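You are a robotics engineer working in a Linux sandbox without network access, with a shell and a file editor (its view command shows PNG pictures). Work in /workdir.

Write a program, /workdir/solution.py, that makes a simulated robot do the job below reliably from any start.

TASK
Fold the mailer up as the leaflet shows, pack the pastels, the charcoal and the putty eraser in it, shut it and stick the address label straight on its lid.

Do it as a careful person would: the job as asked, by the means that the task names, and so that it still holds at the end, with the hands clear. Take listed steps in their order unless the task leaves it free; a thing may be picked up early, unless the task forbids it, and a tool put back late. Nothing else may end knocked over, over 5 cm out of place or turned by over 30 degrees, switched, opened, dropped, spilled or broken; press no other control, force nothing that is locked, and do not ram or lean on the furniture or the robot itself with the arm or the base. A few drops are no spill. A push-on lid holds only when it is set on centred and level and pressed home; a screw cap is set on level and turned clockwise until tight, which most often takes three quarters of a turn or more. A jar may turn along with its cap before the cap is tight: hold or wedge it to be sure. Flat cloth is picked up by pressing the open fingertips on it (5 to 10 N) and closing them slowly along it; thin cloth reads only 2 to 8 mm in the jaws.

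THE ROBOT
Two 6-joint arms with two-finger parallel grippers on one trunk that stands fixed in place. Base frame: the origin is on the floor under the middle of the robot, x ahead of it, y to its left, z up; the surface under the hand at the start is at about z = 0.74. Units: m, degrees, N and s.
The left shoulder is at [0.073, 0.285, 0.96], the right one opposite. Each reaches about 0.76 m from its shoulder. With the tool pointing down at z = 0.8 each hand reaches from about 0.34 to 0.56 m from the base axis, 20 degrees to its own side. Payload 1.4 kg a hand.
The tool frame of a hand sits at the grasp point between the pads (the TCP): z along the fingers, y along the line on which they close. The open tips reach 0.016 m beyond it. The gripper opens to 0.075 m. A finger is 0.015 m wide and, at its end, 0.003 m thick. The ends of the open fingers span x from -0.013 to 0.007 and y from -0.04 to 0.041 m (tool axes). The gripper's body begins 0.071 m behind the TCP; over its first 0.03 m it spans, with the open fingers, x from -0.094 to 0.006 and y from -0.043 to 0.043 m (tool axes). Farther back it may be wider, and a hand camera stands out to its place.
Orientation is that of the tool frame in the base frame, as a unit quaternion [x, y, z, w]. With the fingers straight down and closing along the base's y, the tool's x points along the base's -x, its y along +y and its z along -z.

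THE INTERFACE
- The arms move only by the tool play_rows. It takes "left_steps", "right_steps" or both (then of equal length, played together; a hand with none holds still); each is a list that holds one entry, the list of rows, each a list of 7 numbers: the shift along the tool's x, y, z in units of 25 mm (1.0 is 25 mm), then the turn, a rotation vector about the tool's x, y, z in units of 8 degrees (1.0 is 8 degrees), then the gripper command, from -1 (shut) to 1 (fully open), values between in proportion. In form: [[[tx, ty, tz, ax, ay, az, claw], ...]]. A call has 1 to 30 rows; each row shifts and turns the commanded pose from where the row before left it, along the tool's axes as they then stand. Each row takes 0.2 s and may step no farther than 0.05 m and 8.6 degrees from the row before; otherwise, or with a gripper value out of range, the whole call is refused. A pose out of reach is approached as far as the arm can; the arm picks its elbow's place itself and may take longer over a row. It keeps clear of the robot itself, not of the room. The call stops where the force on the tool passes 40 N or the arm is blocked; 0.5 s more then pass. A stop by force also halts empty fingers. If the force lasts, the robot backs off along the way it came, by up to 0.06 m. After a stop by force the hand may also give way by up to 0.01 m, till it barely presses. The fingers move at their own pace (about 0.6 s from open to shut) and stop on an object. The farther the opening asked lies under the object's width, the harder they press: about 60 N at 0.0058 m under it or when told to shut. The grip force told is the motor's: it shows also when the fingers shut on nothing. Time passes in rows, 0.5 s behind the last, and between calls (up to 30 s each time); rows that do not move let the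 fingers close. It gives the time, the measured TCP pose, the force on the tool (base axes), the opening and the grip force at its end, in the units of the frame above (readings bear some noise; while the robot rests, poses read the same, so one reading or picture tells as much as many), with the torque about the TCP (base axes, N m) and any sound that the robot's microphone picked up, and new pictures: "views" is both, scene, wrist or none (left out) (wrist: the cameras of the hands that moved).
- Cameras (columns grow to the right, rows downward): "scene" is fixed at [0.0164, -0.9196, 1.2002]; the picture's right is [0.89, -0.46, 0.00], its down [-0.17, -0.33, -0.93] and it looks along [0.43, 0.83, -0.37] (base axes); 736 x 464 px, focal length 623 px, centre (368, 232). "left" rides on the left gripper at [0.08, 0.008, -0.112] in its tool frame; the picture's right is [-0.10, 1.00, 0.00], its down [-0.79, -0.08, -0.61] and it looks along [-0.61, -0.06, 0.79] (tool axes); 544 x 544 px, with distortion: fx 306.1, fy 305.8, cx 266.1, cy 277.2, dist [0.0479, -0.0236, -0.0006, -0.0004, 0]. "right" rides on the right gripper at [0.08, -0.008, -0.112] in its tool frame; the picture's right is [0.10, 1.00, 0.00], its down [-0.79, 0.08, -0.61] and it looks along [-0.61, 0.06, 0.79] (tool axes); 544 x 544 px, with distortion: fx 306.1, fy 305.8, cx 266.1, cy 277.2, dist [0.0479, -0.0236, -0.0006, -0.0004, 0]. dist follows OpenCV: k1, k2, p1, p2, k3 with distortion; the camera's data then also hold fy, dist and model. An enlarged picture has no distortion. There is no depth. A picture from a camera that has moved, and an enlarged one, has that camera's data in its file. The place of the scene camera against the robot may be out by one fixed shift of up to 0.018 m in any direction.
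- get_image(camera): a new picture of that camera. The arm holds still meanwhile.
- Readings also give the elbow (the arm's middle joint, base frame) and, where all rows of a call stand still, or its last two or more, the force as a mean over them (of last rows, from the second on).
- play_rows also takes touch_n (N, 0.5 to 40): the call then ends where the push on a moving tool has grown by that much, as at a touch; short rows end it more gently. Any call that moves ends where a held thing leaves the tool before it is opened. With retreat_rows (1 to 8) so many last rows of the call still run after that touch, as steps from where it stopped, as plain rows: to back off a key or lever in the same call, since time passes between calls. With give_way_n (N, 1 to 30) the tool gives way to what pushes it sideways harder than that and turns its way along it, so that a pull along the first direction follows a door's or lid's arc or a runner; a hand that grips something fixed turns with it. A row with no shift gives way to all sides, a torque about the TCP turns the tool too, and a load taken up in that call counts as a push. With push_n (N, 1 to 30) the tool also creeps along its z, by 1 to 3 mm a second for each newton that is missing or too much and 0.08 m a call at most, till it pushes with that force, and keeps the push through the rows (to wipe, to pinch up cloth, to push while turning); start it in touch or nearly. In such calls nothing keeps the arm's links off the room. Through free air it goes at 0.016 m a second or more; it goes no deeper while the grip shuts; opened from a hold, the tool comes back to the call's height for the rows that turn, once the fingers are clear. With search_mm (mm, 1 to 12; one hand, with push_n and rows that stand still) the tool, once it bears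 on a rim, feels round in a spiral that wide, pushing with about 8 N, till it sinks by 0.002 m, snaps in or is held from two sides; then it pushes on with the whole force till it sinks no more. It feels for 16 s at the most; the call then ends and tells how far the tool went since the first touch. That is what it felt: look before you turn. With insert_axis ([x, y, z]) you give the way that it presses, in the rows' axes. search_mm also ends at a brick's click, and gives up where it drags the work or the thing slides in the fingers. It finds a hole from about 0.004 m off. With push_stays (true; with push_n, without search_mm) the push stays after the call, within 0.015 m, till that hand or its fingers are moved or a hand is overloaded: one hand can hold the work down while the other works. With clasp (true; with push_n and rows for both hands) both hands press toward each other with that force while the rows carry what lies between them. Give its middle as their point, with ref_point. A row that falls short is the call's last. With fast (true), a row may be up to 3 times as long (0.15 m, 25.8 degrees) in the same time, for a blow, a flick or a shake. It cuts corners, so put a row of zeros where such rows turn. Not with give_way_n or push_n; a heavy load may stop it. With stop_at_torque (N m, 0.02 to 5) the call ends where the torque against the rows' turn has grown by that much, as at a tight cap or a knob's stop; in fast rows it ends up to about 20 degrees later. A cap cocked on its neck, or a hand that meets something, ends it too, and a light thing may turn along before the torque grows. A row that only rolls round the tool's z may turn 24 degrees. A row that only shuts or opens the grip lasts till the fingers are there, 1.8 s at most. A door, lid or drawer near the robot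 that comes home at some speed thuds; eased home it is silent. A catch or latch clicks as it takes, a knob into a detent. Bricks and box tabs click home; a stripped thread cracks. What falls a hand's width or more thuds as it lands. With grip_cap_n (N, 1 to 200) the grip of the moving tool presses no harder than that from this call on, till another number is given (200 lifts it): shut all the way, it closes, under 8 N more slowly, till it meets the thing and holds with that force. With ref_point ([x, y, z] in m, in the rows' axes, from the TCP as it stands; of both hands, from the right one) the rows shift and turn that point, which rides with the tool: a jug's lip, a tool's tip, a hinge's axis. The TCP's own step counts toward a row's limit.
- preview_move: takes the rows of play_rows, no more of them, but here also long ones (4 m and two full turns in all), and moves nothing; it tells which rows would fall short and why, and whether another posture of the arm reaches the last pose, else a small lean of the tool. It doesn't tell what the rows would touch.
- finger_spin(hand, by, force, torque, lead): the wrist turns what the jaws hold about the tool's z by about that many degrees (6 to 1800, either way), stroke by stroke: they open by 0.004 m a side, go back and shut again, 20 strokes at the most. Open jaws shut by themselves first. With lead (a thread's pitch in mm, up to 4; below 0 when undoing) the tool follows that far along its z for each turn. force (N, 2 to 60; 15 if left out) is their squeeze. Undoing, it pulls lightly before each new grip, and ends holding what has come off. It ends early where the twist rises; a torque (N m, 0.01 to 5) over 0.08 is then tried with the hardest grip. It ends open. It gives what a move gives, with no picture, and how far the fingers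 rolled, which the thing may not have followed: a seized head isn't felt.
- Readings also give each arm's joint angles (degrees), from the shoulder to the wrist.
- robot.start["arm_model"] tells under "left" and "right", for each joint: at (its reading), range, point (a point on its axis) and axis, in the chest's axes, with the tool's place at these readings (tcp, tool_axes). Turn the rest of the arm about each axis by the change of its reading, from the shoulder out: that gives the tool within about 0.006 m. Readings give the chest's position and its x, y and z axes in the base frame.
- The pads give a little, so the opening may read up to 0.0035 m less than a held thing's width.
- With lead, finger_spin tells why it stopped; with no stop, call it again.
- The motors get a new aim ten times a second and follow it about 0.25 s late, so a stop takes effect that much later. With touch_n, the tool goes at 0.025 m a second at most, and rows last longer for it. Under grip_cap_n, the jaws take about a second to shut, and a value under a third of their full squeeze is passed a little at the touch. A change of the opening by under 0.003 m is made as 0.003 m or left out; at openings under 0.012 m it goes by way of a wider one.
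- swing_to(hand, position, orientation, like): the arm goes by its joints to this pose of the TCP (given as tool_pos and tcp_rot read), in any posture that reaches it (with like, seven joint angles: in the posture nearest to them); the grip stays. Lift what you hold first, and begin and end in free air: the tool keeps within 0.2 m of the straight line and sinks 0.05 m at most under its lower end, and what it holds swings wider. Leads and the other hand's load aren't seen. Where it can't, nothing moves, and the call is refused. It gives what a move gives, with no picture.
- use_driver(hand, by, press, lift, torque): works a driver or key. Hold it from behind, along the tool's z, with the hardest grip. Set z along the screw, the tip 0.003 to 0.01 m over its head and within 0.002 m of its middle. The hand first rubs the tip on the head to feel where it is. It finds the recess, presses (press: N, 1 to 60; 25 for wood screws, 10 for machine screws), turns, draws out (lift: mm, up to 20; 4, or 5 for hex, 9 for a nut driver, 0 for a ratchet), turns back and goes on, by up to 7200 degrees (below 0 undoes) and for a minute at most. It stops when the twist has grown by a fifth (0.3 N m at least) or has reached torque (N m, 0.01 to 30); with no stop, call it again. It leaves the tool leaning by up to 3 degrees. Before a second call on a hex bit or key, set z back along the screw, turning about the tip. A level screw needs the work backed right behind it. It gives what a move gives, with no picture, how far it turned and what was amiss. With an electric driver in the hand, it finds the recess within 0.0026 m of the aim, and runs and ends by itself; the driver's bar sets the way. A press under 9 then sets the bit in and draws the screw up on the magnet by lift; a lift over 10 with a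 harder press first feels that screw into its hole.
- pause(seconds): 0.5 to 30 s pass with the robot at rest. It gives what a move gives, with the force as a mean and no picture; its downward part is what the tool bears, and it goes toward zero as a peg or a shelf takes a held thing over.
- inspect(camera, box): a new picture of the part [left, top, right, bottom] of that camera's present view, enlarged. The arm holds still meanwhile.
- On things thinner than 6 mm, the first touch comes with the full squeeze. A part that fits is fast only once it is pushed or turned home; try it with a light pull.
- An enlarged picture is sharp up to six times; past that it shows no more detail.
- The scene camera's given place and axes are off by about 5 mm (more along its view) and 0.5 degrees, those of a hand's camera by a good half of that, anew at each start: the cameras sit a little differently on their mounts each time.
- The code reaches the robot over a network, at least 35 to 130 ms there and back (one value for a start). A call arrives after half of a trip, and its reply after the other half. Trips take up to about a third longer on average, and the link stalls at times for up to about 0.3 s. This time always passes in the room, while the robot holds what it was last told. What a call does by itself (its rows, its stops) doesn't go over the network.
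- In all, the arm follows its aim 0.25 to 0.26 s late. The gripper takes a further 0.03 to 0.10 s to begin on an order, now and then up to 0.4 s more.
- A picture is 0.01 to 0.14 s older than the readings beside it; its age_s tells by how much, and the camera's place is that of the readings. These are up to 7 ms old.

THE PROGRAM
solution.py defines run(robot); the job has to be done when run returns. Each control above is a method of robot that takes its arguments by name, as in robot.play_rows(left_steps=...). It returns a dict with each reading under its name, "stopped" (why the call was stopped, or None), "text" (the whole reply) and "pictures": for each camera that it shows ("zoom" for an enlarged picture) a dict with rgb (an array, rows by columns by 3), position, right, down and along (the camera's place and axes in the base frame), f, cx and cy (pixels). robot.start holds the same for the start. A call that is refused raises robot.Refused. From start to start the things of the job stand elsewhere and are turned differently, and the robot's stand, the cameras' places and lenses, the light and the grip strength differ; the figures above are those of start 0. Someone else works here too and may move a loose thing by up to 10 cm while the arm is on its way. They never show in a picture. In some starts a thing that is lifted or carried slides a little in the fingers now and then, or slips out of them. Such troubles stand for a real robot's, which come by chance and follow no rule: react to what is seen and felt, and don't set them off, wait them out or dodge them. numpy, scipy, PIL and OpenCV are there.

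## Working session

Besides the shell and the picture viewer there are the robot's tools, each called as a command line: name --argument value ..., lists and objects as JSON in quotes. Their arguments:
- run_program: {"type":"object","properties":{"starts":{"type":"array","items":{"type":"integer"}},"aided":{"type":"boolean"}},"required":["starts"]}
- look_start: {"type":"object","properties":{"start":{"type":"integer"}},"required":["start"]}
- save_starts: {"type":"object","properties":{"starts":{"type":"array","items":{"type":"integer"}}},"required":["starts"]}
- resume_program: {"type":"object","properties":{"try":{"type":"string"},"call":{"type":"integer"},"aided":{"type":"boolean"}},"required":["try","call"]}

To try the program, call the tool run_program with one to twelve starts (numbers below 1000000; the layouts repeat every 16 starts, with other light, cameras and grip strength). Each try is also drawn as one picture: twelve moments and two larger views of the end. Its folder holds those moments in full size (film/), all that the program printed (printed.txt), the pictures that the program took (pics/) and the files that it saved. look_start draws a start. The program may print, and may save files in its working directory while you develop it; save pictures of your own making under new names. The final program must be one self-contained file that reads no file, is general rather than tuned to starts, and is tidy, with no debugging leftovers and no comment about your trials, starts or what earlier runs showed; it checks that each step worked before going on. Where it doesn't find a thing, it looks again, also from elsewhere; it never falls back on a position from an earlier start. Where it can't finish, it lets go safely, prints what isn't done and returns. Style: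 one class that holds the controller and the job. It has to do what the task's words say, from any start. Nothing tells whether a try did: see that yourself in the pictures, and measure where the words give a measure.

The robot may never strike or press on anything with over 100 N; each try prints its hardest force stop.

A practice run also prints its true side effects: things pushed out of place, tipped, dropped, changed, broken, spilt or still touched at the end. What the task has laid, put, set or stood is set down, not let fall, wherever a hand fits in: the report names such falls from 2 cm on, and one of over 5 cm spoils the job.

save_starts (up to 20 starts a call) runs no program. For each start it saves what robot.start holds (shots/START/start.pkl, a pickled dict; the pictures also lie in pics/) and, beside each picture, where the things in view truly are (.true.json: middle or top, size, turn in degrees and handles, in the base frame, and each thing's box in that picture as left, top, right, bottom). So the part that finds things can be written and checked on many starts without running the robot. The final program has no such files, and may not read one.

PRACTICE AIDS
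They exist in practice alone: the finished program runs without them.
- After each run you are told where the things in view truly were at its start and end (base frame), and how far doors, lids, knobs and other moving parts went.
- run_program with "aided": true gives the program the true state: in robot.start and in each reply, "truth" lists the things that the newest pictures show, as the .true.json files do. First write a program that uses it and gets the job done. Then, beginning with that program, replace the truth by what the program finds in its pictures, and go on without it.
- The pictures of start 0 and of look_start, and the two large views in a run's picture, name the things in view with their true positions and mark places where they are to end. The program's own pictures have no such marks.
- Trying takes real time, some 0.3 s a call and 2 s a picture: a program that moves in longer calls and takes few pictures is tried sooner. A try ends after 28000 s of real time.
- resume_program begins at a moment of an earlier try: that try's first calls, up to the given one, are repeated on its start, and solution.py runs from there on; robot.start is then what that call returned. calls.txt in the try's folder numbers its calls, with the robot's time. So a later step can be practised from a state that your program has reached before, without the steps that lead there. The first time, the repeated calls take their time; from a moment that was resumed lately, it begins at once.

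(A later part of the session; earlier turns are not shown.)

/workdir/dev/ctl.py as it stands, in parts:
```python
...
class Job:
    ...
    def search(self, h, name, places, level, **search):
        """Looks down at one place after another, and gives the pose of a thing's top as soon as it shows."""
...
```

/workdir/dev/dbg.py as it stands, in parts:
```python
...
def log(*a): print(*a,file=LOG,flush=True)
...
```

```bash
cd /workdir; cat > dev/ear2.py <<'EOF'
import re,glob,sys
for run in sys.argv[1:]:
  for f in sorted(glob.glob(f'runs/{run}_start*/log.txt')):
    t=open(f).read()
    m=re.search(r'===== 7.*?(?====== 8|\Z)',t,re.S)
    if not m: continue
    L=[l for l in m[0].split('\n') if not l.startswith('   #')]
    cl=[l for l in L if ' clamped ' in l]
    sees=[l for l in L if ' SEE ' in l]
    miss=[l for l in L if ' miss ' in l]
    if not cl or not sees or not miss: continue
    M=re.search(r'M\(([^)]*)\)',cl[0])
    e=re.search(r'SEE (\w) (\S+) mv (\S+) err (\S+)(.*)',sees[0])
    ears=[re.search(r'bear[LR]=(-?\d+)',l) for l in miss]
    print(f.split('/')[1],int(f.split('start')[1].split('/')[0])%16,M and M[1],e[1],e[2],'mv',e[3],'err',e[4],'|',[x and x[1] for x in ears], re.findall(r'wing[LR]=\d+',' '.join(miss)), re.search(r' p (\S+)',miss[0])[1])
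EOF
ls runs | sed 's/_.*//' | uniq -c | awk '$1>=4{printf "%s(%s) ",$2,$1}'; echo; python3 dev/ear2.py $(ls runs | sed 's/_.*//' | uniq -c | awk '$1>=4 && $2>=90{printf "%s ",$2}')
```

```text
066(4) 079(8) 085(12) 092(4) 093(12) 095(12) 100(12) 104(12) 105(12) 110(12) 113(12) 117(12) 123(12) 124(12) 137(12) 
093_start1 1 0.369,0.133,0.744,-93.0,t3 r 0.69/264 mv -0.3,-17.5,1.8 err 1,-16,1 | ['138'] [] 65.8,35.6,46.9
093_start10 10 0.338,0.016,0.745,-95.0,t3 r 0.78/245 mv 4.4,-10.2,-1.2 err -0,-14,-0 | ['-15', '142'] [] 64.8,38.4,48.8
093_start12 12 0.334,0.072,0.744,-94.0,t2 r 0.74/243 mv -1.7,-11.8,0.4 err 4,-15,0 | ['0', '150'] [] 67.1,37.7,47.5
093_start15 15 0.336,0.064,0.745,-95.0,t4 r 0.77/243 mv 5.6,-9.0,-1.3 err 0,-20,-0 | ['-13', '143'] [] 62.8,37.5,47.7
093_start19 3 0.363,0.119,0.746,-94.0,t4 r 0.71/235 mv 3.9,-15.6,0.9 err -3,-9,1 | ['138'] [] 65.6,35.1,45.6
093_start29 13 0.363,0.068,0.744,-94.0,t3 r 0.80/244 mv 1.7,-10.3,-0.3 err 0,-3,-0 | ['140'] [] 64.0,36.1,46.5
093_start30 14 0.37,0.121,0.744,-95.0,t3 r 0.72/270 mv 1.1,-10.7,-0.1 err -6,-11,1 | ['136', '151'] [] 66.1,33.2,44.2
093_start4 4 0.379,0.122,0.745,-93.0,t3 r 0.69/275 mv -2.2,-10.5,0.3 err 4,-19,-0 | ['13', '144'] [] 63.2,35.9,48.0
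093_start5 5 0.342,0.061,0.746,-95.0,t4 r 0.58/279 mv 7.8,-5.4,-1.4 err 3,-6,-0 | ['140'] [] 66.8,33.5,45.5
093_start8 8 0.356,0.118,0.744,-93.0,t2 r 0.72/278 mv 3.3,-8.6,-0.1 err 2,6,0 | ['136'] [] 66.9,35.1,45.7
093_start9 9 0.38,0.073,0.744,-93.0,t3 r 0.60/299 mv -3.2,-1.8,1.5 err 0,-11,1 | ['146'] [] 67.3,31.8,44.2
095_start10 10 0.338,0.017,0.745,-94.0,t3 r 0.74/246 mv 3.7,-9.3,-0.3 err 0,-12,-0 | ['1', '147'] [] 68.0,36.6,46.5
095_start12 12 0.337,0.062,0.745,-95.0,t4 r 0.77/248 mv 9.3,-8.0,-1.7 err 4,-15,-0 | ['-13', '140'] [] 62.9,37.3,48.7
095_start15 15 0.335,0.071,0.744,-94.0,t2 r 0.71/242 mv 0.4,-7.7,0.2 err 1,-17,0 | ['137'] [] 64.8,35.2,44.2
095_start17 1 0.375,0.132,0.745,-95.0,t3 r 0.62/266 mv 1.4,-10.6,0.1 err 3,-15,1 | ['-3', '145'] [] 64.3,35.8,48.2
095_start20 4 0.381,0.12,0.744,-93.0,t3 r 0.74/249 mv 0.1,-9.1,0.3 err 4,-20,-1 | ['0', '146'] [] 65.0,38.0,47.4
095_start21 5 0.339,0.069,0.744,-94.0,t3 r 0.73/240 mv 0.5,-9.3,-0.7 err 3,-6,-0 | ['0', '147'] [] 67.6,36.3,48.4
095_start23 7 0.367,-0.056,0.744,-88.0,t3 l 0.81/231 mv -5.5,-14.2,0.7 err 7,-12,-1 | ['-9', '150'] [] -63.2,36.4,48.3
095_start25 9 0.378,0.069,0.744,-93.0,t2 r 0.78/250 mv 1.6,-11.3,0.3 err 1,-19,-1 | ['138'] [] 66.7,35.0,44.4
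095_start32 0 0.369,-0.049,0.745,-88.0,t4 l 0.78/235 mv -8.4,-16.2,1.2 err 2,-15,-1 | ['-7', '146'] [] -65.6,36.8,47.1
095_start34 2 0.358,-0.081,0.744,-90.0,t2 l 0.74/274 mv -2.7,-12.5,-1.0 err 7,-0,-1 | ['140'] [] -65.8,33.1,44.2
095_start38 6 0.373,0.122,0.745,-94.0,t3 r 0.75/243 mv -1.1,-10.3,0.3 err -1,-13,0 | ['23', '144'] [] 63.9,36.2,46.7
095_start43 11 0.365,0.066,0.745,-93.0,t3 r 0.76/242 mv 4.1,-9.2,-0.5 err 7,-4,-1 | ['0', '145'] [] 67.8,36.8,47.7
100_start0 0 0.37,-0.052,0.744,-89.0,t3 l 0.71/256 mv -5.7,-12.7,0.1 err 2,-13,-1 | ['136'] [] -68.0,34.2,43.5
100_start10 10 0.333,0.021,0.744,-94.0,t3 r 0.78/246 mv -0.2,-12.4,-0.6 err -1,-12,-0 | ['-16', '144'] [] 64.7,37.9,46.3
100_start12 12 0.338,0.067,0.745,-95.0,t3 r 0.77/248 mv 2.4,-9.0,-1.1 err 3,-17,0 | ['-15', '141'] [] 64.5,36.2,47.7
100_start14 14 0.367,0.12,0.744,-94.0,t2 r 0.74/270 mv 3.4,-10.6,-0.1 err -5,-8,-0 | ['137'] [] 66.4,32.6,44.1
100_start15 15 0.335,0.067,0.744,-95.0,t3 r 0.78/247 mv 3.0,-8.3,-1.1 err 1,-17,-0 | ['-16', '144'] [] 62.3,36.0,48.3
100_start19 3 0.364,0.114,0.745,-96.0,t3 r 0.79/256 mv 8.6,-12.8,-1.5 err -3,-7,1 | ['0', '145'] [] 65.3,36.4,49.2
100_start2 2 0.363,-0.083,0.744,-89.0,t3 l 0.81/234 mv -0.2,-9.4,0.1 err 7,-2,-1 | ['137'] [] -68.2,35.9,45.2
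100_start21 5 0.336,0.072,0.744,-93.0,t2 r 0.72/236 mv -1.4,-11.8,0.4 err 4,-5,-1 | ['138'] [] 66.1,34.1,45.2
100_start23 7 0.365,-0.049,0.745,-87.0,t3 l 0.81/232 mv -11.4,-15.3,1.7 err 8,-11,-0 | ['-10', '149'] [] -64.5,37.3,47.7
100_start4 4 0.381,0.119,0.744,-93.0,t3 r 0.68/295 mv 2.0,-1.1,1.2 err 5,-12,0 | ['145'] [] 65.8,34.2,44.2
100_start8 8 0.354,0.119,0.744,-93.0,t2 r 0.75/274 mv 2.8,-7.7,0.1 err 3,8,-1 | ['141'] [] 64.7,35.5,44.9
100_start9 9 0.378,0.07,0.745,-93.0,t3 r 0.66/274 mv 1.1,-13.4,0.5 err 1,-21,-0 | ['137'] [] 65.5,34.2,45.7
105_start100 4 0.379,0.119,0.745,-93.0,t4 r 0.64/271 mv 2.2,-4.7,1.4 err 4,-13,1 | ['146'] [] 66.2,33.4,46.3
105_start109 13 0.361,0.068,0.744,-93.0,t3 r 0.77/235 mv 1.3,-13.5,-0.2 err -0,-4,-1 | ['-13', '146'] [] 64.2,35.7,48.6
105_start49 1 0.368,0.134,0.744,-93.0,t2 r 0.73/264 mv -0.3,-13.5,1.5 err 2,-11,1 | ['139'] [] 66.7,35.9,45.2
105_start61 13 0.363,0.07,0.745,-93.0,t4 r 0.66/255 mv 1.9,-12.4,1.0 err 1,-5,0 | ['0', '143'] [] 67.1,35.0,45.8
105_start76 12 0.335,0.072,0.744,-94.0,t3 r 0.75/256 mv -2.8,-10.4,-0.2 err 4,-14,-0 | ['-0', '143'] [] 66.6,37.6,46.7
105_start77 13 0.362,0.069,0.745,-93.0,t3 r 0.75/238 mv 1.1,-13.2,0.4 err 0,-5,-1 | ['0', '147'] [] 67.9,38.0,47.6
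105_start79 15 0.338,0.073,0.746,-95.0,t4 r 0.73/238 mv -1.1,-8.5,-1.1 err 1,-20,0 | ['-12', '145'] [] 63.4,36.6,46.4
105_start83 3 0.365,0.125,0.744,-95.0,t2 r 0.75/241 mv -1.5,-9.2,-0.5 err -3,-4,0 | ['10', '144'] [] 64.7,37.2,47.5
105_start88 8 0.356,0.122,0.744,-93.0,t3 r 0.72/280 mv -0.5,-7.8,-0.0 err 2,7,-1 | ['-12', '141'] [] 64.5,34.8,47.8
105_start93 13 0.363,0.066,0.745,-93.0,t3 r 0.68/243 mv 4.6,-10.8,-0.2 err 1,-4,-0 | ['0', '148'] [] 67.1,36.5,47.5
105_start94 14 0.369,0.123,0.744,-94.0,t3 r 0.69/263 mv 0.6,-11.0,0.8 err -4,-10,1 | ['-0', '145'] [] 65.7,35.8,47.6
110_start112 0 0.372,-0.054,0.745,-90.0,t3 l 0.73/241 mv -4.8,-12.3,-0.9 err 1,-14,-1 | ['0', '149'] [] -68.7,36.3,47.1
110_start113 1 0.371,0.135,0.744,-94.0,t2 r 0.72/259 mv -2.9,-14.2,0.7 err 2,-15,1 | ['138'] [] 65.6,34.6,46.5
110_start114 2 0.36,-0.082,0.744,-90.0,t3 l 0.71/259 mv -0.3,-14.5,-1.2 err 8,-4,-1 | ['-0', '154'] [] -64.9,37.2,48.6
110_start116 4 0.378,0.121,0.744,-93.0,t3 r 0.77/241 mv 0.8,-11.3,0.1 err 4,-19,-1 | ['139'] [] 65.7,34.9,44.3
110_start117 5 0.341,0.067,0.745,-94.0,t3 r 0.73/250 mv 2.5,-10.2,-0.7 err 4,-9,-1 | ['-15', '142'] [] 63.9,35.5,47.0
110_start118 6 0.373,0.121,0.744,-94.0,t3 r 0.79/244 mv -0.7,-7.9,0.2 err -1,-11,0 | ['137'] [] 67.8,35.4,46.7
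110_start119 7 0.371,-0.055,0.744,-88.0,t3 l 0.71/272 mv -6.1,-8.0,1.0 err 8,-9,-1 | ['-11', '144'] [] -64.2,35.6,47.8
110_start122 10 0.337,0.02,0.745,-94.0,t3 r 0.77/252 mv 0.6,-9.2,-0.3 err -0,-12,-0 | ['-16', '144'] [] 63.4,36.6,47.3
110_start123 11 0.364,0.071,0.744,-93.0,t3 r 0.77/241 mv 0.0,-9.4,-0.0 err 7,-3,-1 | ['21', '145'] [] 64.7,38.3,49.1
110_start125 13 0.363,0.068,0.744,-94.0,t3 r 0.69/272 mv 1.9,-11.3,-0.2 err 0,-4,-0 | ['0', '149'] [] 67.0,36.0,48.1
110_start127 15 0.335,0.069,0.745,-95.0,t3 r 0.72/274 mv 0.6,-9.7,-0.7 err 0,-19,0 | ['-15', '142'] [] 63.7,37.1,48.2
113_start120 8 0.358,0.116,0.745,-94.0,t4 r 0.68/280 mv 5.5,-7.9,0.1 err 2,4,0 | ['141'] [] 63.9,34.2,44.4
113_start121 9 0.376,0.068,0.745,-93.0,t3 r 0.70/243 mv 3.5,-13.3,0.5 err 2,-19,-1 | ['140'] [] 65.1,34.8,45.1
113_start124 12 0.321,0.078,0.741,-93.0,t0 r 0.79/266 mv -6.1,-20.2,0.8 err 4,-10,-0 | ['145'] [] 65.2,35.6,45.6
113_start126 14 0.368,0.123,0.744,-94.0,t3 r 0.71/273 mv 1.3,-11.9,0.3 err -4,-10,0 | ['-0', '148'] [] 64.1,35.5,47.6
113_start129 1 0.371,0.132,0.744,-93.0,t3 r 0.76/239 mv 0.9,-14.0,1.4 err 1,-15,0 | ['135', '147'] [] 66.2,33.8,45.3
113_start130 2 0.363,-0.085,0.744,-89.0,t3 l 0.79/241 mv 0.6,-9.1,0.1 err 6,-2,-1 | ['140'] [] -63.8,34.6,45.3
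113_start131 3 0.364,0.117,0.745,-96.0,t3 r 0.70/262 mv 4.7,-14.9,-1.2 err -3,-9,1 | ['-12', '148'] [] 64.2,37.5,48.5
113_start133 5 0.339,0.066,0.744,-94.0,t3 r 0.74/253 mv 4.5,-10.0,-0.3 err 5,-7,-0 | ['-14', '145'] [] 64.1,35.0,46.4
113_start135 7 0.368,-0.056,0.745,-88.0,t3 l 0.63/275 mv -3.1,-10.4,0.2 err 9,-9,-2 | ['141'] [] -65.9,35.0,45.0
113_start136 8 0.354,0.121,0.744,-93.0,t2 r 0.71/263 mv 0.9,-9.5,0.4 err 2,7,-1 | ['-0', '149'] [] 66.4,37.4,49.7
113_start138 10 0.336,0.022,0.744,-94.0,t2 r 0.73/252 mv -1.9,-8.7,0.2 err 0,-11,0 | ['29', '141'] [] 64.8,35.9,47.3
113_start142 14 0.37,0.122,0.744,-95.0,t3 r 0.76/261 mv 1.9,-10.0,0.0 err -5,-10,1 | ['140'] [] 64.6,34.4,46.8
117_start144 0 0.371,-0.053,0.745,-89.0,t4 l 0.77/236 mv -4.7,-15.1,0.5 err 2,-16,-1 | ['-9', '146'] [] -65.3,38.0,47.6
117_start146 2 0.358,-0.082,0.745,-90.0,t3 l 0.73/252 mv -1.9,-16.1,-1.1 err 6,-5,-1 | ['-0', '148'] [] -64.3,36.0,46.8
117_start147 3 0.365,0.11,0.746,-95.0,t4 r 0.71/267 mv 12.7,-12.7,-0.7 err -3,-9,0 | ['0', '146'] [] 65.6,37.0,49.6
117_start148 4 0.377,0.122,0.744,-93.0,t3 r 0.77/233 mv -0.7,-13.4,0.5 err 4,-20,-0 | ['-0', '144'] [] 65.7,36.7,48.4
117_start149 5 0.341,0.071,0.744,-93.0,t2 r 0.71/247 mv -1.2,-8.2,-0.0 err 4,-6,-1 | ['135', '158'] [] 66.5,34.5,44.7
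117_start150 6 0.374,0.12,0.745,-94.0,t3 r 0.67/273 mv 1.0,-6.9,0.6 err -1,-11,1 | ['138'] [] 67.0,34.7,46.6
117_start151 7 0.369,-0.055,0.744,-88.0,t3 l 0.76/267 mv -4.5,-10.1,0.5 err 8,-9,-1 | ['135'] [] -68.0,34.2,46.1
117_start152 8 0.354,0.118,0.745,-93.0,t3 r 0.72/260 mv 2.9,-10.3,0.5 err 2,5,-0 | ['-7', '146'] [] 64.0,35.2,50.7
117_start153 9 0.38,0.073,0.745,-93.0,t3 r 0.79/247 mv -1.4,-10.9,0.2 err 1,-21,-1 | ['23', '149'] [] 63.7,37.4,47.9
117_start154 10 0.335,0.024,0.743,-94.0,t2 r 0.79/245 mv -3.2,-9.5,-0.3 err -1,-10,-0 | ['21', '142'] [] 64.5,37.2,47.6
117_start155 11 0.368,0.072,0.744,-92.0,t2 r 0.72/277 mv -2.1,-3.9,0.6 err 6,-2,-2 | ['139'] [] 66.2,34.9,46.0
123_start156 12 0.336,0.07,0.744,-94.0,t3 r 0.73/240 mv 1.4,-11.0,-0.1 err 5,-16,-0 | ['136'] [] 66.7,34.9,45.0
123_start157 13 0.364,0.071,0.744,-93.0,t3 r 0.75/249 mv -1.3,-11.9,0.4 err -0,-5,-1 | ['42', '142'] [] 63.0,35.8,47.7
123_start158 14 0.368,0.123,0.744,-94.0,t3 r 0.72/267 mv 1.1,-10.7,0.4 err -4,-8,0 | ['138'] [] 66.1,34.7,46.0
123_start159 15 0.335,0.069,0.745,-95.0,t3 r 0.68/250 mv 1.9,-8.2,-0.9 err 2,-17,0 | ['139'] [] 65.6,35.2,45.8
123_start160 0 0.371,-0.059,0.745,-90.0,t3 l 0.79/233 mv 1.1,-13.6,-0.2 err 2,-15,-0 | ['137'] [] -66.2,36.0,43.7
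123_start161 1 0.375,0.132,0.745,-94.0,t4 r 0.69/234 mv 1.9,-12.6,0.8 err 3,-17,1 | ['11', '141'] [] 63.7,35.3,49.0
123_start162 2 0.359,-0.082,0.746,-89.0,t4 l 0.68/257 mv -1.0,-13.8,-0.3 err 7,-3,-1 | ['138'] [] -66.4,34.3,44.7
123_start163 3 0.365,0.119,0.745,-95.0,t4 r 0.67/263 mv 2.8,-13.5,-0.1 err -3,-9,1 | ['34', '142'] [] 63.5,37.2,47.9
123_start164 4 0.379,0.121,0.745,-93.0,t3 r 0.70/267 mv 0.2,-11.9,0.2 err 5,-21,-1 | ['11', '145'] [] 63.7,38.0,48.2
123_start165 5 0.34,0.061,0.745,-95.0,t3 r 0.78/244 mv 8.6,-9.8,-2.0 err 3,-7,-1 | ['32', '145'] [] 63.5,36.1,47.5
123_start166 6 0.373,0.12,0.745,-94.0,t3 r 0.71/275 mv 0.1,-11.1,0.0 err -1,-14,-0 | ['136'] [] 66.3,34.2,45.2
123_start167 7 0.366,-0.062,0.744,-89.0,t2 l 0.83/227 mv 1.4,-12.6,0.2 err 7,-9,-1 | ['139'] [] -66.1,35.0,45.7
137_start180 4 0.379,0.122,0.745,-93.0,t4 r 0.72/232 mv -0.3,-11.8,0.7 err 5,-20,-0 | ['136'] [] 66.2,33.2,43.6
137_start181 5 0.344,0.064,0.746,-95.0,t4 r 0.62/256 mv 5.5,-2.2,-1.8 err 3,-4,-1 | ['142'] [] 65.6,34.7,44.9
137_start182 6 0.371,0.122,0.744,-94.0,t3 r 0.71/269 mv -1.2,-10.8,-0.0 err -2,-12,-0 | ['140'] [] 63.9,34.4,45.8
137_start183 7 0.367,-0.054,0.745,-88.0,t3 l 0.77/226 mv -6.9,-14.3,0.9 err 7,-11,-1 | ['140'] [] -63.2,34.0,46.0
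137_start184 8 0.356,0.121,0.744,-93.0,t3 r 0.71/267 mv 0.3,-10.0,0.6 err 2,4,-0 | ['137'] [] 65.4,34.3,46.4
137_start185 9 0.378,0.071,0.745,-93.0,t3 r 0.74/255 mv 0.8,-11.8,0.3 err 1,-19,-1 | ['137'] [] 66.9,34.6,45.7
137_start186 10 0.338,0.014,0.745,-95.0,t4 r 0.73/252 mv 7.0,-10.2,-1.4 err -0,-15,-0 | ['25', '142'] [] 64.0,36.8,47.8
137_start187 11 0.364,0.062,0.745,-94.0,t3 r 0.72/262 mv 9.2,-11.7,-1.4 err 6,-6,-1 | ['30', '146'] [] 62.7,39.1,47.6
137_start188 12 0.336,0.068,0.745,-94.0,t3 r 0.67/255 mv 1.8,-11.1,0.4 err 4,-18,0 | ['137'] [] 66.0,34.9,45.6
137_start189 13 0.359,0.061,0.745,-95.0,t4 r 0.72/230 mv 10.2,-15.2,-1.3 err -0,-4,-0 | ['139'] [] 66.5,35.7,45.5
137_start190 14 0.367,0.12,0.745,-94.0,t4 r 0.61/257 mv 4.6,-14.0,0.8 err -3,-11,1 | ['138'] [] 64.6,34.9,47.3
137_start191 15 0.335,0.065,0.746,-96.0,t5 r 0.69/239 mv 6.5,-10.8,-0.7 err 2,-20,1 | ['26', '27', '145'] ['wingR=9', 'wingR=126'] 63.5,36.9,48.1
```

```bash
cd /workdir; python3 dev/ear2.py 079 085 092 2>&1 | cut -c1-170; for r in 086 087 088 089 090 091; do for d in runs/${r}_*; do echo "$d: $(head -c 300 $d/log.txt | head -2 | tr '\n' '|' | cut -c1-200)"; done; done
```

```text
079_start13 13 0.366,0.073,0.742,-93.0,t0 r 0.87/283 mv -3.8,-0.1,0.3 err 0,4,-1 | ['136'] [] 68.9,31.9,43.5
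079_start14 14 0.371,0.124,0.742,-94.0,t0 r 0.81/286 mv -0.1,-0.3,-0.1 err -4,-2,-0 | ['140'] [] 67.5,32.0,45.7
079_start3 3 0.367,0.123,0.742,-94.0,t0 r 0.81/306 mv -0.1,-0.2,0.2 err -3,3,0 | ['140'] [] 68.1,32.9,44.8
079_start7 7 0.37,-0.051,0.743,-89.0,t1 l 0.78/298 mv -8.3,-0.6,0.1 err 9,-1,-1 | ['145'] [] -67.0,33.3,44.3
085_start0 0 0.375,-0.059,0.742,-90.0,t0 l 0.80/302 mv 2.8,-0.1,-0.0 err 4,-5,-0 | ['140'] [] -67.0,31.1,46.9
085_start10 10 0.336,0.019,0.742,-93.0,t0 r 0.85/296 mv 1.0,-0.6,0.5 err -1,-3,-1 | ['141'] [] 66.1,32.3,46.3
085_start11 11 0.366,0.066,0.742,-93.0,t0 r 0.83/320 mv 4.2,0.3,-0.1 err 6,4,-1 | ['138'] [] 67.3,31.5,46.4
085_start15 15 0.339,0.065,0.742,-95.0,t1 r 0.86/288 mv 3.8,1.8,-0.7 err 1,-12,0 | ['137'] [] 67.5,32.2,45.2
085_start18 2 0.362,-0.085,0.742,-90.0,t0 l 0.79/295 mv 1.7,-3.5,-0.4 err 7,5,-1 | ['140'] [] -69.1,33.2,44.5
085_start6 6 0.376,0.121,0.742,-94.0,t0 r 0.82/319 mv -2.4,2.0,0.7 err -2,-4,1 | ['140'] [] 68.7,31.3,45.7
085_start8 8 0.357,0.109,0.742,-94.0,t0 r 0.78/315 mv 11.2,0.0,-0.6 err 1,13,-1 | ['138'] [] 67.5,31.6,45.6
runs/086_start9: 28 SIGHT label 0.87 341,380,-90 true 348,380,815,-90,0|30 SEE r 0.91/223 mv 0.4,0.7,0.1 err 2,-11,-0 |
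runs/087_start9: EXC NameError("name 'resume' is not defined") ['exp:2033']|
runs/088_start9: (0.298, 0.33) 46 -30 | 07 m and 0.0 degrees; no clear posture reaches the last pose from here; it does with the tool turned by [5.0, 13.0, -5.0] degrees about the base axes)|(0.298, 0.33) 46 -40 | 7 m
runs/089_start9: ===== 1 lay the blank square call 26 t 66.0 04:08:05|28 SIGHT label 0.87 341,380,-90 true 348,380,815,-90,0|
runs/090_start9: 
runs/091_start9: 
```

```bash
cd /workdir; cat dev/art.py | sed -n 1,200p | grep -n "def fit_mailer" ; awk '/^def fit_mailer/{f=1} f{print} f&&/return SimpleNamespace/{getline; print; exit}' dev/art.py; grep -n "bear\|wing" dev/art.py dev/geo.py | head
```

```text
76:def fit_mailer(view, mailer, angles, doubt, loose):
def fit_mailer(view, mailer, angles, doubt, loose):
    """The mailer's place and crease angles, and the share of its rim that the picture shows there.

    `doubt` gives the range to search for each crease that may stand anywhere; the `loose` ones are about known."""
    view.votes = cv2.resize((np.clip((view.teal - 0.22) * 12, -1, 1) * view.valid).astype("f4"), None, fx=0.5, fy=0.5,
                            interpolation=cv2.INTER_AREA)
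    names = list(doubt) + [name for name in loose if name not in doubt]
    camera = inv(view.T)

    def state(x):
        return (twist(x[3:9]) @ camera @ mailer @ flat_pose(*x[:3], 0), {**angles, **dict(zip(names, x[9:]))})

    x = np.r_[np.zeros(9), [angles.get(name, 0.0) for name in names]]
    for step in (32, 16, 8, 4, 2):
        for i, name in enumerate(doubt, 9) if step in (32, 4) else ():
            trials = [np.r_[x[:i], angle, x[i + 1:]] for angle in np.arange(*doubt[name], 3.0)]
            x = max([x] + trials, key=lambda x: agreement(view, *state(x), edges=step < 8))
        sizes = np.r_[MM, MM, 0.3, np.zeros(6), np.full(len(doubt), 0.5), np.zeros(len(names) - len(doubt))]
        ways = np.diag(sizes)[sizes > 0]
        moves = [sign * step * d for d in (*ways, ways[1] + 1.4 * ways[2], ways[1] - 1.4 * ways[2]) for sign in (1, -1)]
        best = agreement(view, *state(x), edges=False)
        for _ in range(6 if step > 2 else 0):
            scores = [agreement(view, *state(x + d), edges=False) for d in moves]
            if max(scores) < best + 60 * step:
                break
            x, best = x + moves[int(np.argmax(scores))], max(scores)
    prior = x.copy()
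    spread = np.r_[0.01, 0.01, 4, [MM] * 3, [0.005] * 3, np.full(len(names), 4.0)]
    for reach in (10, 7, 5, 3, 2, 2):
        pixels, normals, shown = shown_rim(view, *state(x))
        offset, strength = find_steps(view.chroma, pixels, normals, reach, -1)
        goal = pixels + (offset[:, None] + 0.3) * normals
        card = sample(view.teal, goal - 3 * normals)
        use = shown & (strength > 4) & (card > 0.2) & (sample(view.teal, goal + 1.5 * normals) < 0.75 * card)
        if use.sum() < 25:
            return None
        x, _, r = solve(lambda x: ((project(view, rim_edges(*state(x))[0][use]) - goal[use]) * normals[use]).sum(1),
                        x, prior, spread, max(reach * 0.4, 0.8), rounds=2)
    good, due = (np.bincount(k, minlength=len(PANELS)) for k in (RIM.panel[use][np.abs(r) < 1.3], RIM.panel[shown]))
    flaps = [name in doubt and all(other.parent != name for other in PANELS.values()) for name in PANELS]
    share = min([good.sum() / due.sum(), *(0.15 + (good[flaps] + 4) / (due[flaps] + 4))])
    return SimpleNamespace(mailer=mailer @ flat_pose(*x[:3], 0), angles=state(x)[1], share=share,
                           T=state(x)[0], good=dict(zip(PANELS, good)), shown=dict(zip(PANELS, due)))
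dev/geo.py:124:    wing = [(87.1, 131.5), (97, 133.5), (107, 137.3), (117, 143.8), (127, 152.6), (137.8, 165.2),
dev/geo.py:139:                ("bear", "back", 95, ear),
dev/geo.py:143:                ("wing", "lid", 87.1, wing)):
dev/geo.py:429:    swing = chain.axes[0, 2] * np.degrees(np.arctan2(reach[1], reach[0]))
dev/geo.py:431:        q, margin = inverse(chain, errors, goal, (swing, 20, 95, 60, 90, roll))
```

```bash
cd /workdir; for d in runs/085_start*/ runs/079_start*/; do echo $d; awk '/===== 7/{f=1} /===== 8/{exit} f{print}' $d/log.txt | grep -E "forked|squeezed|slid|pressed|TROUBLE|click" | cut -c1-150; done | head -90
```

```text
runs/085_start0/
272 forked l p -80.7,-5.1,19.5 d -2,-2,-3 F -4,-2,3 g31 M(0.375,-0.061,0.741,-90.0,t0) bearL=90 fearL=90 front=89 innerL=58 outerL=90 topL=99
273 squeezed l p -91.5,-5.5,18.3 d -4,-3,-3 F -1,-1,4 g8 M(0.375,-0.061,0.742,-90.0,t0) innerL=109 topL=71
   # 275 play_rows  heard: click, click
275 slid l p -94.0,-6.4,13.9 d -13,-16,-14 F -1,-3,24 g9 M(0.375,-0.061,0.741,-90.0,t0) innerL=100 topL=80
283 pressed l p -97.2,-6.4,68.4 d 8,-10,-16 F -0,0,25 g0 M(0.375,-0.061,0.742,-90.0,t0) innerL=91 topL=89
runs/085_start1/
runs/085_start10/
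338 forked r p 80.8,-4.8,18.7 d 2,-3,-2 F 3,-3,2 g32 M(0.366,0.02,0.741,-90.0,t0) bearR=90 fearR=90 innerR=58 outerR=90 topR=99
339 squeezed r p 91.9,-5.9,17.0 d 3,-2,-2 F -0,-0,6 g8 M(0.366,0.02,0.742,-90.0,t0) innerR=106 topR=74
   # 341 play_rows  heard: click, click
341 slid r p 92.7,-7.8,10.9 d 11,-18,-10 F 1,-1,21 g9 M(0.366,0.02,0.741,-90.0,t0) innerR=100 topR=80
349 pressed r p 97.3,-5.6,68.7 d -9,-18,-15 F 1,-0,23 g0 M(0.366,0.02,0.742,-90.0,t0) back=89 innerR=91 topR=88
runs/085_start11/
273 forked r p 80.5,-6.9,20.5 d 3,-1,-4 F 4,-3,3 g32 M(0.363,0.067,0.742,-90.0,t0) bearR=90 fearR=90 innerR=57 outerR=90 topR=99
274 squeezed r p 91.0,-8.0,19.0 d 4,0,-4 F 3,-3,5 g8 M(0.363,0.067,0.741,-90.0,t0) innerR=104 topR=76
   # 276 play_rows  heard: click, click
276 slid r p 92.8,-9.2,12.7 d 14,-15,-13 F 1,-0,18 g9 innerR=99 topR=81
284 pressed r p 96.3,-6.8,68.3 d -6,-14,-16 F -1,2,23 g0 M(0.363,0.067,0.742,-90.0,t0) back=89 innerR=90 outerR=90 topR=90
runs/085_start12/
runs/085_start15/
270 TROUBLE the fingers have missed the right side ['side:1475', 'side_wall:1440', 'crease_side:1419', 'require:688']
294 TROUBLE the fingers have missed the right side ['side:1475', 'side_wall:1440', 'crease_side:1419', 'require:688']
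318 TROUBLE the fingers have missed the right side ['side:1475', 'side_wall:1440', 'crease_side:1419', 'require:688']
349 TROUBLE the fingers have missed the right side ['side:1475', 'side_wall:1440', 'crease_side:1419', 'require:688']
runs/085_start18/
274 forked l p -81.7,-5.6,18.1 d -1,-2,-1 F -2,-2,3 g33 bearL=90 fearL=90 innerL=59 outerL=90 topL=99
275 squeezed l p -91.5,-5.6,16.7 d -3,-2,-2 F 4,3,6 g9 M(0.363,-0.085,0.742,-90.0,t0) innerL=107 topL=73
   # 277 play_rows  heard: click, click
277 slid l p -92.5,-7.1,11.5 d -9,-15,-12 F -0,-1,23 g9 M(0.363,-0.085,0.741,-90.0,t0) innerL=99 topL=81
285 pressed l p -97.1,-1.9,68.8 d 16,-14,-18 F -2,-3,27 g0 innerL=92 lid=-21 topL=88
runs/085_start4/
runs/085_start5/
runs/085_start6/
276 forked r p 80.2,-5.6,19.1 d 3,-2,-2 F 5,-2,3 g32 M(0.376,0.122,0.741,-94.0,t0) bearR=90 fearR=90 innerR=57 outerR=90 topR=99
277 squeezed r p 91.4,-5.9,17.4 d 3,-2,-2 F -4,3,8 g8 M(0.376,0.121,0.742,-94.0,t0) innerR=104 topR=76
   # 279 play_rows  heard: click, click
279 slid r p 92.9,-7.2,10.6 d 14,-15,-13 F -0,0,20 g9 M(0.376,0.121,0.741,-94.0,t0) innerR=100 topR=80
287 pressed r p 95.7,-6.0,67.1 d -6,-13,-19 F 1,-1,25 g0 M(0.376,0.121,0.742,-94.0,t0) back=89 innerR=89 outerR=90 topR=90
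runs/085_start8/
258 TROUBLE stopped in row 23 (right hand): the force on the tool passed its limit at 43 N (the readings are from after the stop); the commanded pose 
280 forked r p 80.0,-4.5,19.8 d 2,-3,-3 F 5,-2,3 g31 bearR=90 fearR=-70 innerR=58 outerR=90 topR=99
281 squeezed r p 90.6,-5.4,18.4 d 4,-2,-3 F -4,3,7 g8 M(0.356,0.121,0.741,-93.0,t0) fearR=-71 innerR=109 topR=71
   # 283 play_rows  heard: click, click
283 slid r p 91.5,-6.5,12.0 d 12,-14,-14 F 0,0,20 g9 innerR=99 topR=81
291 pressed r p 95.5,-5.6,67.9 d -10,-11,-19 F -0,-1,25 g0 fearR=-68 innerR=90 topR=90
runs/085_start9/
runs/079_start0/
runs/079_start1/
runs/079_start10/
runs/079_start13/
298 forked r p 81.8,-3.8,16.7 d 1,-4,-0 F 3,-2,3 g30 bearR=90 fearR=90 innerR=60 outerR=90 topR=99
299 squeezed r p 92.1,-4.6,15.5 d 3,-4,-1 F -1,-1,4 g9 M(0.363,0.073,0.742,-90.0,t0) innerR=108 topR=73
   # 301 play_rows  heard: click, click
301 slid r p 93.7,-5.7,8.9 d 13,-18,-9 F 0,-0,18 g9 M(0.363,0.073,0.741,-90.0,t0) innerR=100 topR=81
309 pressed r p 100.3,-4.7,65.6 d -10,-16,-14 F 0,-1,28 g0 back=89 innerR=93 topR=87
runs/079_start14/
287 forked r p 81.5,-5.1,20.4 d 1,-3,-4 F 5,-3,3 g31 bearR=90 fearR=90 innerR=57 outerR=90 topR=99
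288 squeezed r p 91.8,-6.0,18.8 d 3,-2,-4 F 3,-2,7 g8 M(0.37,0.125,0.741,-91.0,t0) innerR=105 topR=75
   # 290 play_rows  heard: click, click
290 slid r p 93.6,-5.9,11.2 d 11,-17,-14 F -1,-1,18 g9 innerR=99 topR=81
298 pressed r p 95.5,-4.4,67.3 d -9,-15,-20 F -1,0,24 g0 M(0.37,0.125,0.742,-91.0,t0) innerR=90 outerR=90 topR=90
runs/079_start3/
286 forked r p 81.2,-5.8,17.7 d 2,-2,-1 F 5,-3,2 g32 bearR=90 fearR=90 innerR=58 outerR=90 topR=99
287 squeezed r p 92.8,-5.3,16.5 d 3,-2,-2 F -2,2,5 g8 M(0.368,0.126,0.742,-91.0,t0) front=88 innerR=110 topR=70
   # 289 play_rows  heard: click, click
289 slid r p 94.3,-6.9,10.6 d 10,-14,-13 F -1,-1,23 g9 M(0.368,0.126,0.741,-91.0,t0) innerR=99 topR=81
297 pressed r p 96.7,-5.7,66.8 d -11,-9,-19 F 2,-2,27 g0 back=89 front=89 innerR=90 lid=-21 topR=90
runs/079_start5/
runs/079_start7/
279 forked l p -81.5,-5.7,18.3 d -2,-2,-2 F -4,-2,3 g31 M(0.371,-0.054,0.741,-89.0,t0) bearL=90 fearL=90 innerL=58 outerL=90 topL=99
280 squeezed l p -91.7,-7.2,17.1 d -3,-1,-2 F -2,-2,7 g9 M(0.371,-0.054,0.742,-89.0,t0) innerL=107 topL=74
   # 282 play_rows  heard: click, click
282 slid l p -93.3,-7.0,10.5 d -10,-16,-11 F -2,-1,23 g9 M(0.371,-0.054,0.741,-89.0,t0) innerL=100 topL=81
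290 pressed l p -94.8,-4.8,68.2 d 10,-14,-17 F -0,-1,26 g0 back=89 innerL=90 topL=90
```

```bash
cd /workdir; for d in runs/137_start18[0-5]/; do echo $d; awk '/===== 7/{f=1} /===== 8/{exit} f{print}' $d/log.txt | grep -E "forked|squeezed|slid|pressed|TROUBLE|click|SEE" | tail -n +3| cut -c1-150; done | head -70
```

```text
runs/137_start180/
291 SEE r 0.89/117 mv 0.0,-1.6,-1.0 err 2,-15,-1 front=86(90) fearR=71(83)
306 SEE r 0.90/173 mv 1.6,3.3,0.3 err 3,-11,-0 innerR=18
317 forked r p 82.6,-5.3,18.0 d 0,-3,-1 F 2,-1,3 g32 M(0.379,0.123,0.742,-93.0,t0) bearR=90 fearR=90 front=87 innerR=58 outerR=90 topR=99
319 squeezed r p 93.2,-6.9,13.5 d 2,-1,-0 F 4,-3,5 g8 M(0.379,0.124,0.741,-93.0,t0) innerR=107 topR=73
   # 321 play_rows  heard: click, click
321 slid r p 95.5,-8.2,8.4 d 17,-15,-11 F 2,-2,21 g9 innerR=100 topR=80
329 pressed r p 98.0,-6.0,65.9 d -0,-15,-17 F -0,-1,26 g0 M(0.378,0.124,0.742,-93.0,t0) back=89 front=89 innerR=88 lid=-23 outerR=90 topR=91
333 SEE r 0.81/306 mv -0.6,-0.7,-0.7 err 2,-10,-1 lid=-25 topR=86(91) innerR=93(88)
runs/137_start181/
289 SEE r 0.90/115 mv 1.1,-5.8,-0.7 err 4,-1,-1 front=86(90) fearR=71(85)
304 SEE r 0.86/174 mv 2.1,2.3,0.3 err 6,1,-0 innerR=20
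317 forked r p 82.5,-4.2,18.2 d 1,-2,-2 F 4,-2,1 g32 M(0.367,0.07,0.742,-90.0,t0) bearR=90 fearR=90 front=87 innerR=58 outerR=90 topR=99
319 squeezed r p 92.8,-6.0,14.6 d 2,-2,-2 F 3,-2,5 g8 innerR=108 topR=73
   # 321 play_rows  head pan, tilt: [11.6, 67.0] | heard: click, click
321 slid r p 94.0,-8.0,10.6 d 13,-17,-11 F 1,-0,19 g9 M(0.367,0.07,0.741,-90.0,t0) innerR=100 topR=81
330 pressed r p 98.3,-6.5,67.3 d -7,-16,-16 F -1,2,25 g0 M(0.366,0.07,0.742,-90.0,t0) back=90 front=89 innerR=90 lid=-24 topR=91
335 SEE r 0.78/290 mv -0.7,0.4,-0.8 err 4,2,-1 lid=-24 topR=86(90) innerR=93(89)
runs/137_start182/
284 SEE r 0.96/119 mv -1.1,-0.2,-0.6 err -3,-8,0 front=86(89) fearR=73(84)
297 SEE r 0.90/174 mv 2.6,3.7,0.3 err -1,-4,1 innerR=20
310 forked r p 81.9,-6.6,19.8 d 1,-2,-3 F 1,-1,2 g30 M(0.371,0.123,0.742,-94.0,t0) bearR=90 fearR=90 front=87 innerR=59 outerR=90 topR=99
312 squeezed r p 91.6,-8.2,15.1 d 3,0,-4 F 2,-1,7 g8 innerR=110 topR=70
   # 314 play_rows  heard: click, click
314 slid r p 93.3,-9.9,11.9 d 14,-12,-14 F -1,-0,22 g9 M(0.371,0.123,0.741,-94.0,t0) innerR=100 topR=81
322 pressed r p 95.6,-7.2,67.3 d -6,-11,-19 F -0,-0,25 g0 M(0.368,0.124,0.742,-94.0,t0) back=89 front=89 innerR=90 topR=90
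326 SEE r 0.84/290 mv -3.6,-5.8,-0.5 err -3,-7,0 lid=-25(-23) topR=86(89)
runs/137_start183/
285 SEE l 0.90/118 mv 1.0,0.6,1.0 err 9,-4,-1 front=86(89) fearL=70(83)
298 SEE l 0.91/175 mv -2.0,2.8,-0.5 err 8,-1,-2 innerL=20
310 forked l p -82.3,-5.6,19.9 d -1,-2,-3 F -3,-2,4 g31 M(0.368,-0.058,0.741,-89.0,t0) bearL=90 fearL=90 front=86 innerL=58 outerL=90 topL=99
312 squeezed l p -92.4,-6.4,14.2 d -3,-2,-3 F 1,0,6 g8 M(0.369,-0.058,0.742,-89.0,t0) innerL=110 topL=70
   # 314 play_rows  heard: click, click
314 slid l p -92.9,-7.9,11.7 d -10,-14,-12 F -1,1,21 g9 M(0.369,-0.058,0.741,-89.0,t0) innerL=100 topL=80
322 pressed l p -94.1,-3.7,69.4 d 10,-14,-18 F -2,-1,26 g0 M(0.367,-0.058,0.741,-89.0,t0) back=89 front=89 innerL=91 topL=89
326 SEE l 0.73/281 mv 3.3,-2.4,1.0 err 10,-3,-0 lid=-24
runs/137_start184/
242 SEE r 0.95/121 mv -4.3,0.3,-0.9 err -1,10,-0 fearR=73(82)
257 SEE r 0.91/175 mv 2.8,2.9,0.2 err 2,13,-0 innerR=19
270 forked r p 82.0,-5.9,19.6 d 1,-2,-3 F 2,-0,3 g30 M(0.357,0.121,0.742,-93.0,t0) bearR=90 fearR=90 front=86 innerR=59 outerR=90 topR=99
272 squeezed r p 92.7,-6.2,14.6 d 2,-2,-3 F -5,2,7 g8 M(0.358,0.121,0.742,-93.0,t0) innerR=111 topR=69
   # 274 play_rows  heard: click, click
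274 slid r p 93.4,-7.9,10.8 d 11,-13,-13 F 1,0,18 g9 M(0.358,0.121,0.741,-93.0,t0) innerR=99 topR=81
282 pressed r p 94.2,-5.8,67.6 d -9,-11,-19 F 0,0,25 g0 M(0.354,0.123,0.741,-93.0,t0) front=89 innerR=91 lid=-22 topR=89
286 SEE r 0.73/277 mv -4.5,-4.5,-0.6 err 0,12,-1 lid=-24
runs/137_start185/
279 SEE r 0.94/114 mv -1.1,2.8,-0.9 err -1,-14,-1 front=86(90) fearR=74(84)
293 SEE r 0.91/174 mv 2.7,3.1,0.4 err 2,-12,-0 innerR=20
305 forked r p 80.7,-5.7,18.5 d 2,-2,-2 F 3,-2,3 g32 M(0.379,0.071,0.742,-93.0,t0) bearR=90 fearR=90 front=87 innerR=58 outerR=90 topR=99
307 squeezed r p 91.7,-5.7,14.6 d 3,-2,-2 F 0,-0,5 g8 innerR=107 topR=73
   # 309 play_rows  heard: click, click
309 slid r p 93.8,-9.1,10.5 d 17,-17,-11 F -0,0,20 g9 M(0.379,0.071,0.741,-93.0,t0) innerR=100 topR=81
317 pressed r p 98.9,-6.2,66.9 d -3,-19,-15 F 1,0,26 g0 M(0.378,0.071,0.742,-93.0,t0) front=89 innerR=93 outerR=90 topR=86
321 SEE r 0.83/303 mv -3.8,-2.5,-0.4 err -0,-13,-1 lid=-24
```

```bash
cd /workdir; diff <(awk '/def back_ear/{f=1} /def beside/{exit} f' bak/dev_085/fold.py) <(awk '/def back_ear/{f=1} /def beside/{exit} f' dev/fold.py); diff <(awk '/def push_round/{f=1} /def (pinch_front|clamp)/{exit} f' bak/dev_085/fold.py) <(awk '/def push_round/{f=1} /def pinch_front/{exit} f' dev/fold.py); python3 - <<'EOF'
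import re,glob
for f in sorted(glob.glob('runs/1[0-3]*_start*/log.txt')):
    t=open(f).read()
    if not t.startswith('===== 0'): continue
    out=[]
    for st in (3,4,6):
        m=re.search(r'===== %d.*?(?====== %d|\Z)'%(st,st+1),t,re.S)
        if not m: continue
        n=len(re.findall(r' bent ',m[0])); w=re.findall(r'wing[LR]=-?\d+(?:\(\d+\))?',m[0])
        ears=[re.search(r'ear[LR]=(-?\d+)',l) for l in m[0].split('\n') if ' miss ' in l]
        if n>1 or w: out.append((st,n,[e and e[1] for e in ears],w[:3]))
    if out: print(f.split('/')[1],out)
EOF
```

```text
9c9
<         self.fold_ear(h, "bear" + h[0].upper(), (s * 134, 97), turned, (s * 42, -5, 32), look)
---
>         self.fold_ear(h, "bear" + h[0].upper(), (s * 134, 97), turned, (s * 42, 7, 32), look)
3c3
<         rest, C = self.angles.get(name, 0), self.crease(name)
---
>         rest = self.angles[name]
100_start0 [(6, 1, ['139'], ['wingL=1'])]
100_start12 [(6, 1, ['137'], ['wingR=0'])]
100_start14 [(6, 1, ['137'], ['wingL=-2', 'wingR=0'])]
100_start15 [(6, 1, ['142'], ['wingR=0'])]
100_start19 [(6, 1, ['138'], ['wingR=-1'])]
100_start2 [(6, 1, ['141'], ['wingL=0'])]
100_start23 [(6, 1, ['143'], ['wingR=-1'])]
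100_start4 [(6, 1, ['141'], ['wingR=0'])]
100_start8 [(6, 1, ['136'], ['wingR=0', 'wingR=-0'])]
100_start9 [(6, 1, ['147'], ['wingR=0', 'wingR=1'])]
105_start100 [(6, 1, ['142'], ['wingR=1'])]
105_start49 [(6, 1, ['142'], ['wingR=0', 'wingR=-1'])]
105_start76 [(6, 1, ['140'], ['wingR=0'])]
105_start77 [(6, 1, ['144'], ['wingR=0'])]
105_start79 [(6, 1, ['143'], ['wingR=0', 'wingR=1'])]
105_start83 [(6, 1, ['139'], ['wingR=0'])]
105_start88 [(6, 1, ['136'], ['wingR=-0'])]
105_start93 [(6, 1, ['149'], ['wingL=-0', 'wingR=1', 'wingL=-2'])]
105_start94 [(6, 1, ['141'], ['wingR=-0'])]
110_start112 [(6, 1, ['141'], ['wingR=-1', 'wingL=1'])]
110_start113 [(6, 1, ['146'], ['wingR=-0'])]
110_start117 [(6, 1, ['141'], ['wingR=0'])]
110_start118 [(6, 1, ['141'], ['wingR=0'])]
110_start119 [(6, 1, ['147'], ['wingL=0'])]
110_start122 [(6, 1, ['141'], ['wingR=0'])]
110_start123 [(6, 1, ['145'], ['wingR=0', 'wingR=1', 'wingL=-2'])]
110_start125 [(6, 1, ['140'], ['wingR=1'])]
110_start127 [(6, 1, ['145'], ['wingR=1'])]
113_start120 [(6, 1, ['139'], ['wingR=0'])]
113_start121 [(6, 1, ['143'], ['wingL=-1'])]
113_start124 [(6, 1, ['146'], ['wingR=0', 'wingR=1'])]
113_start126 [(6, 1, ['141'], ['wingL=-1', 'wingR=0'])]
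113_start129 [(6, 1, ['145'], ['wingR=0'])]
113_start130 [(6, 1, ['142'], ['wingR=0', 'wingL=0', 'wingL=-1'])]
113_start131 [(6, 1, ['142'], ['wingR=-0'])]
113_start135 [(6, 1, ['146'], ['wingR=-1'])]
113_start136 [(6, 2, ['134', '139'], ['wingR=0'])]
113_start138 [(6, 1, ['144'], ['wingL=-1'])]
113_start142 [(6, 1, ['138'], ['wingR=0'])]
117_start144 [(6, 1, ['144'], ['wingR=-1'])]
117_start145 [(3, 2, ['134', '147'], []), (6, 2, ['-11', '155'], ['wingR=2', 'wingR=3', 'wingR=1'])]
117_start146 [(6, 1, ['138'], ['wingL=-0'])]
117_start148 [(6, 1, ['144'], ['wingL=1', 'wingR=0', 'wingR=2'])]
117_start149 [(6, 1, ['140'], ['wingL=-1'])]
117_start150 [(6, 1, ['142'], ['wingR=0'])]
117_start153 [(6, 1, ['143'], ['wingR=0', 'wingR=1', 'wingR=1'])]
117_start154 [(6, 1, ['147'], ['wingL=-1'])]
117_start155 [(6, 1, ['143'], ['wingR=1', 'wingR=-0'])]
123_start156 [(6, 1, ['142'], ['wingR=-0', 'wingR=1', 'wingR=0'])]
123_start158 [(6, 1, ['140'], ['wingR=0'])]
123_start159 [(6, 1, ['147'], ['wingR=0', 'wingR=1'])]
123_start161 [(6, 1, ['143'], ['wingR=-0', 'wingL=-1'])]
123_start162 [(6, 1, ['140'], ['wingL=-0'])]
123_start163 [(6, 1, ['144'], ['wingR=-0'])]
123_start164 [(6, 1, ['140'], ['wingR=0', 'wingL=-1'])]
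123_start166 [(6, 1, ['138'], ['wingL=-1', 'wingR=0'])]
123_start167 [(6, 1, ['143'], ['wingL=0'])]
125_start168 [(6, 2, ['133', '141'], ['wingR=0', 'wingR=-1'])]
125_start173 [(6, 1, ['140'], ['wingR=0'])]
125_start175 [(6, 1, ['146'], ['wingR=0'])]
137_start180 [(6, 1, ['147'], ['wingL=-1', 'wingR=0'])]
137_start181 [(6, 1, ['143'], ['wingL=-1', 'wingR=0'])]
137_start182 [(6, 1, ['140'], ['wingR=0'])]
137_start183 [(6, 1, ['150'], ['wingR=-1'])]
137_start184 [(6, 1, ['137'], ['wingR=0'])]
137_start185 [(6, 1, ['147'], ['wingR=0', 'wingR=1'])]
137_start186 [(6, 1, ['141'], ['wingL=-1', 'wingR=0', 'wingR=1'])]
137_start187 [(6, 1, ['143'], ['wingL=-1', 'wingR=0'])]
137_start188 [(6, 1, ['141'], ['wingR=0'])]
137_start189 [(6, 1, ['145'], ['wingR=0'])]
137_start190 [(6, 1, ['143'], ['wingR=0'])]
137_start191 [(6, 1, ['150'], ['wingR=0'])]
```

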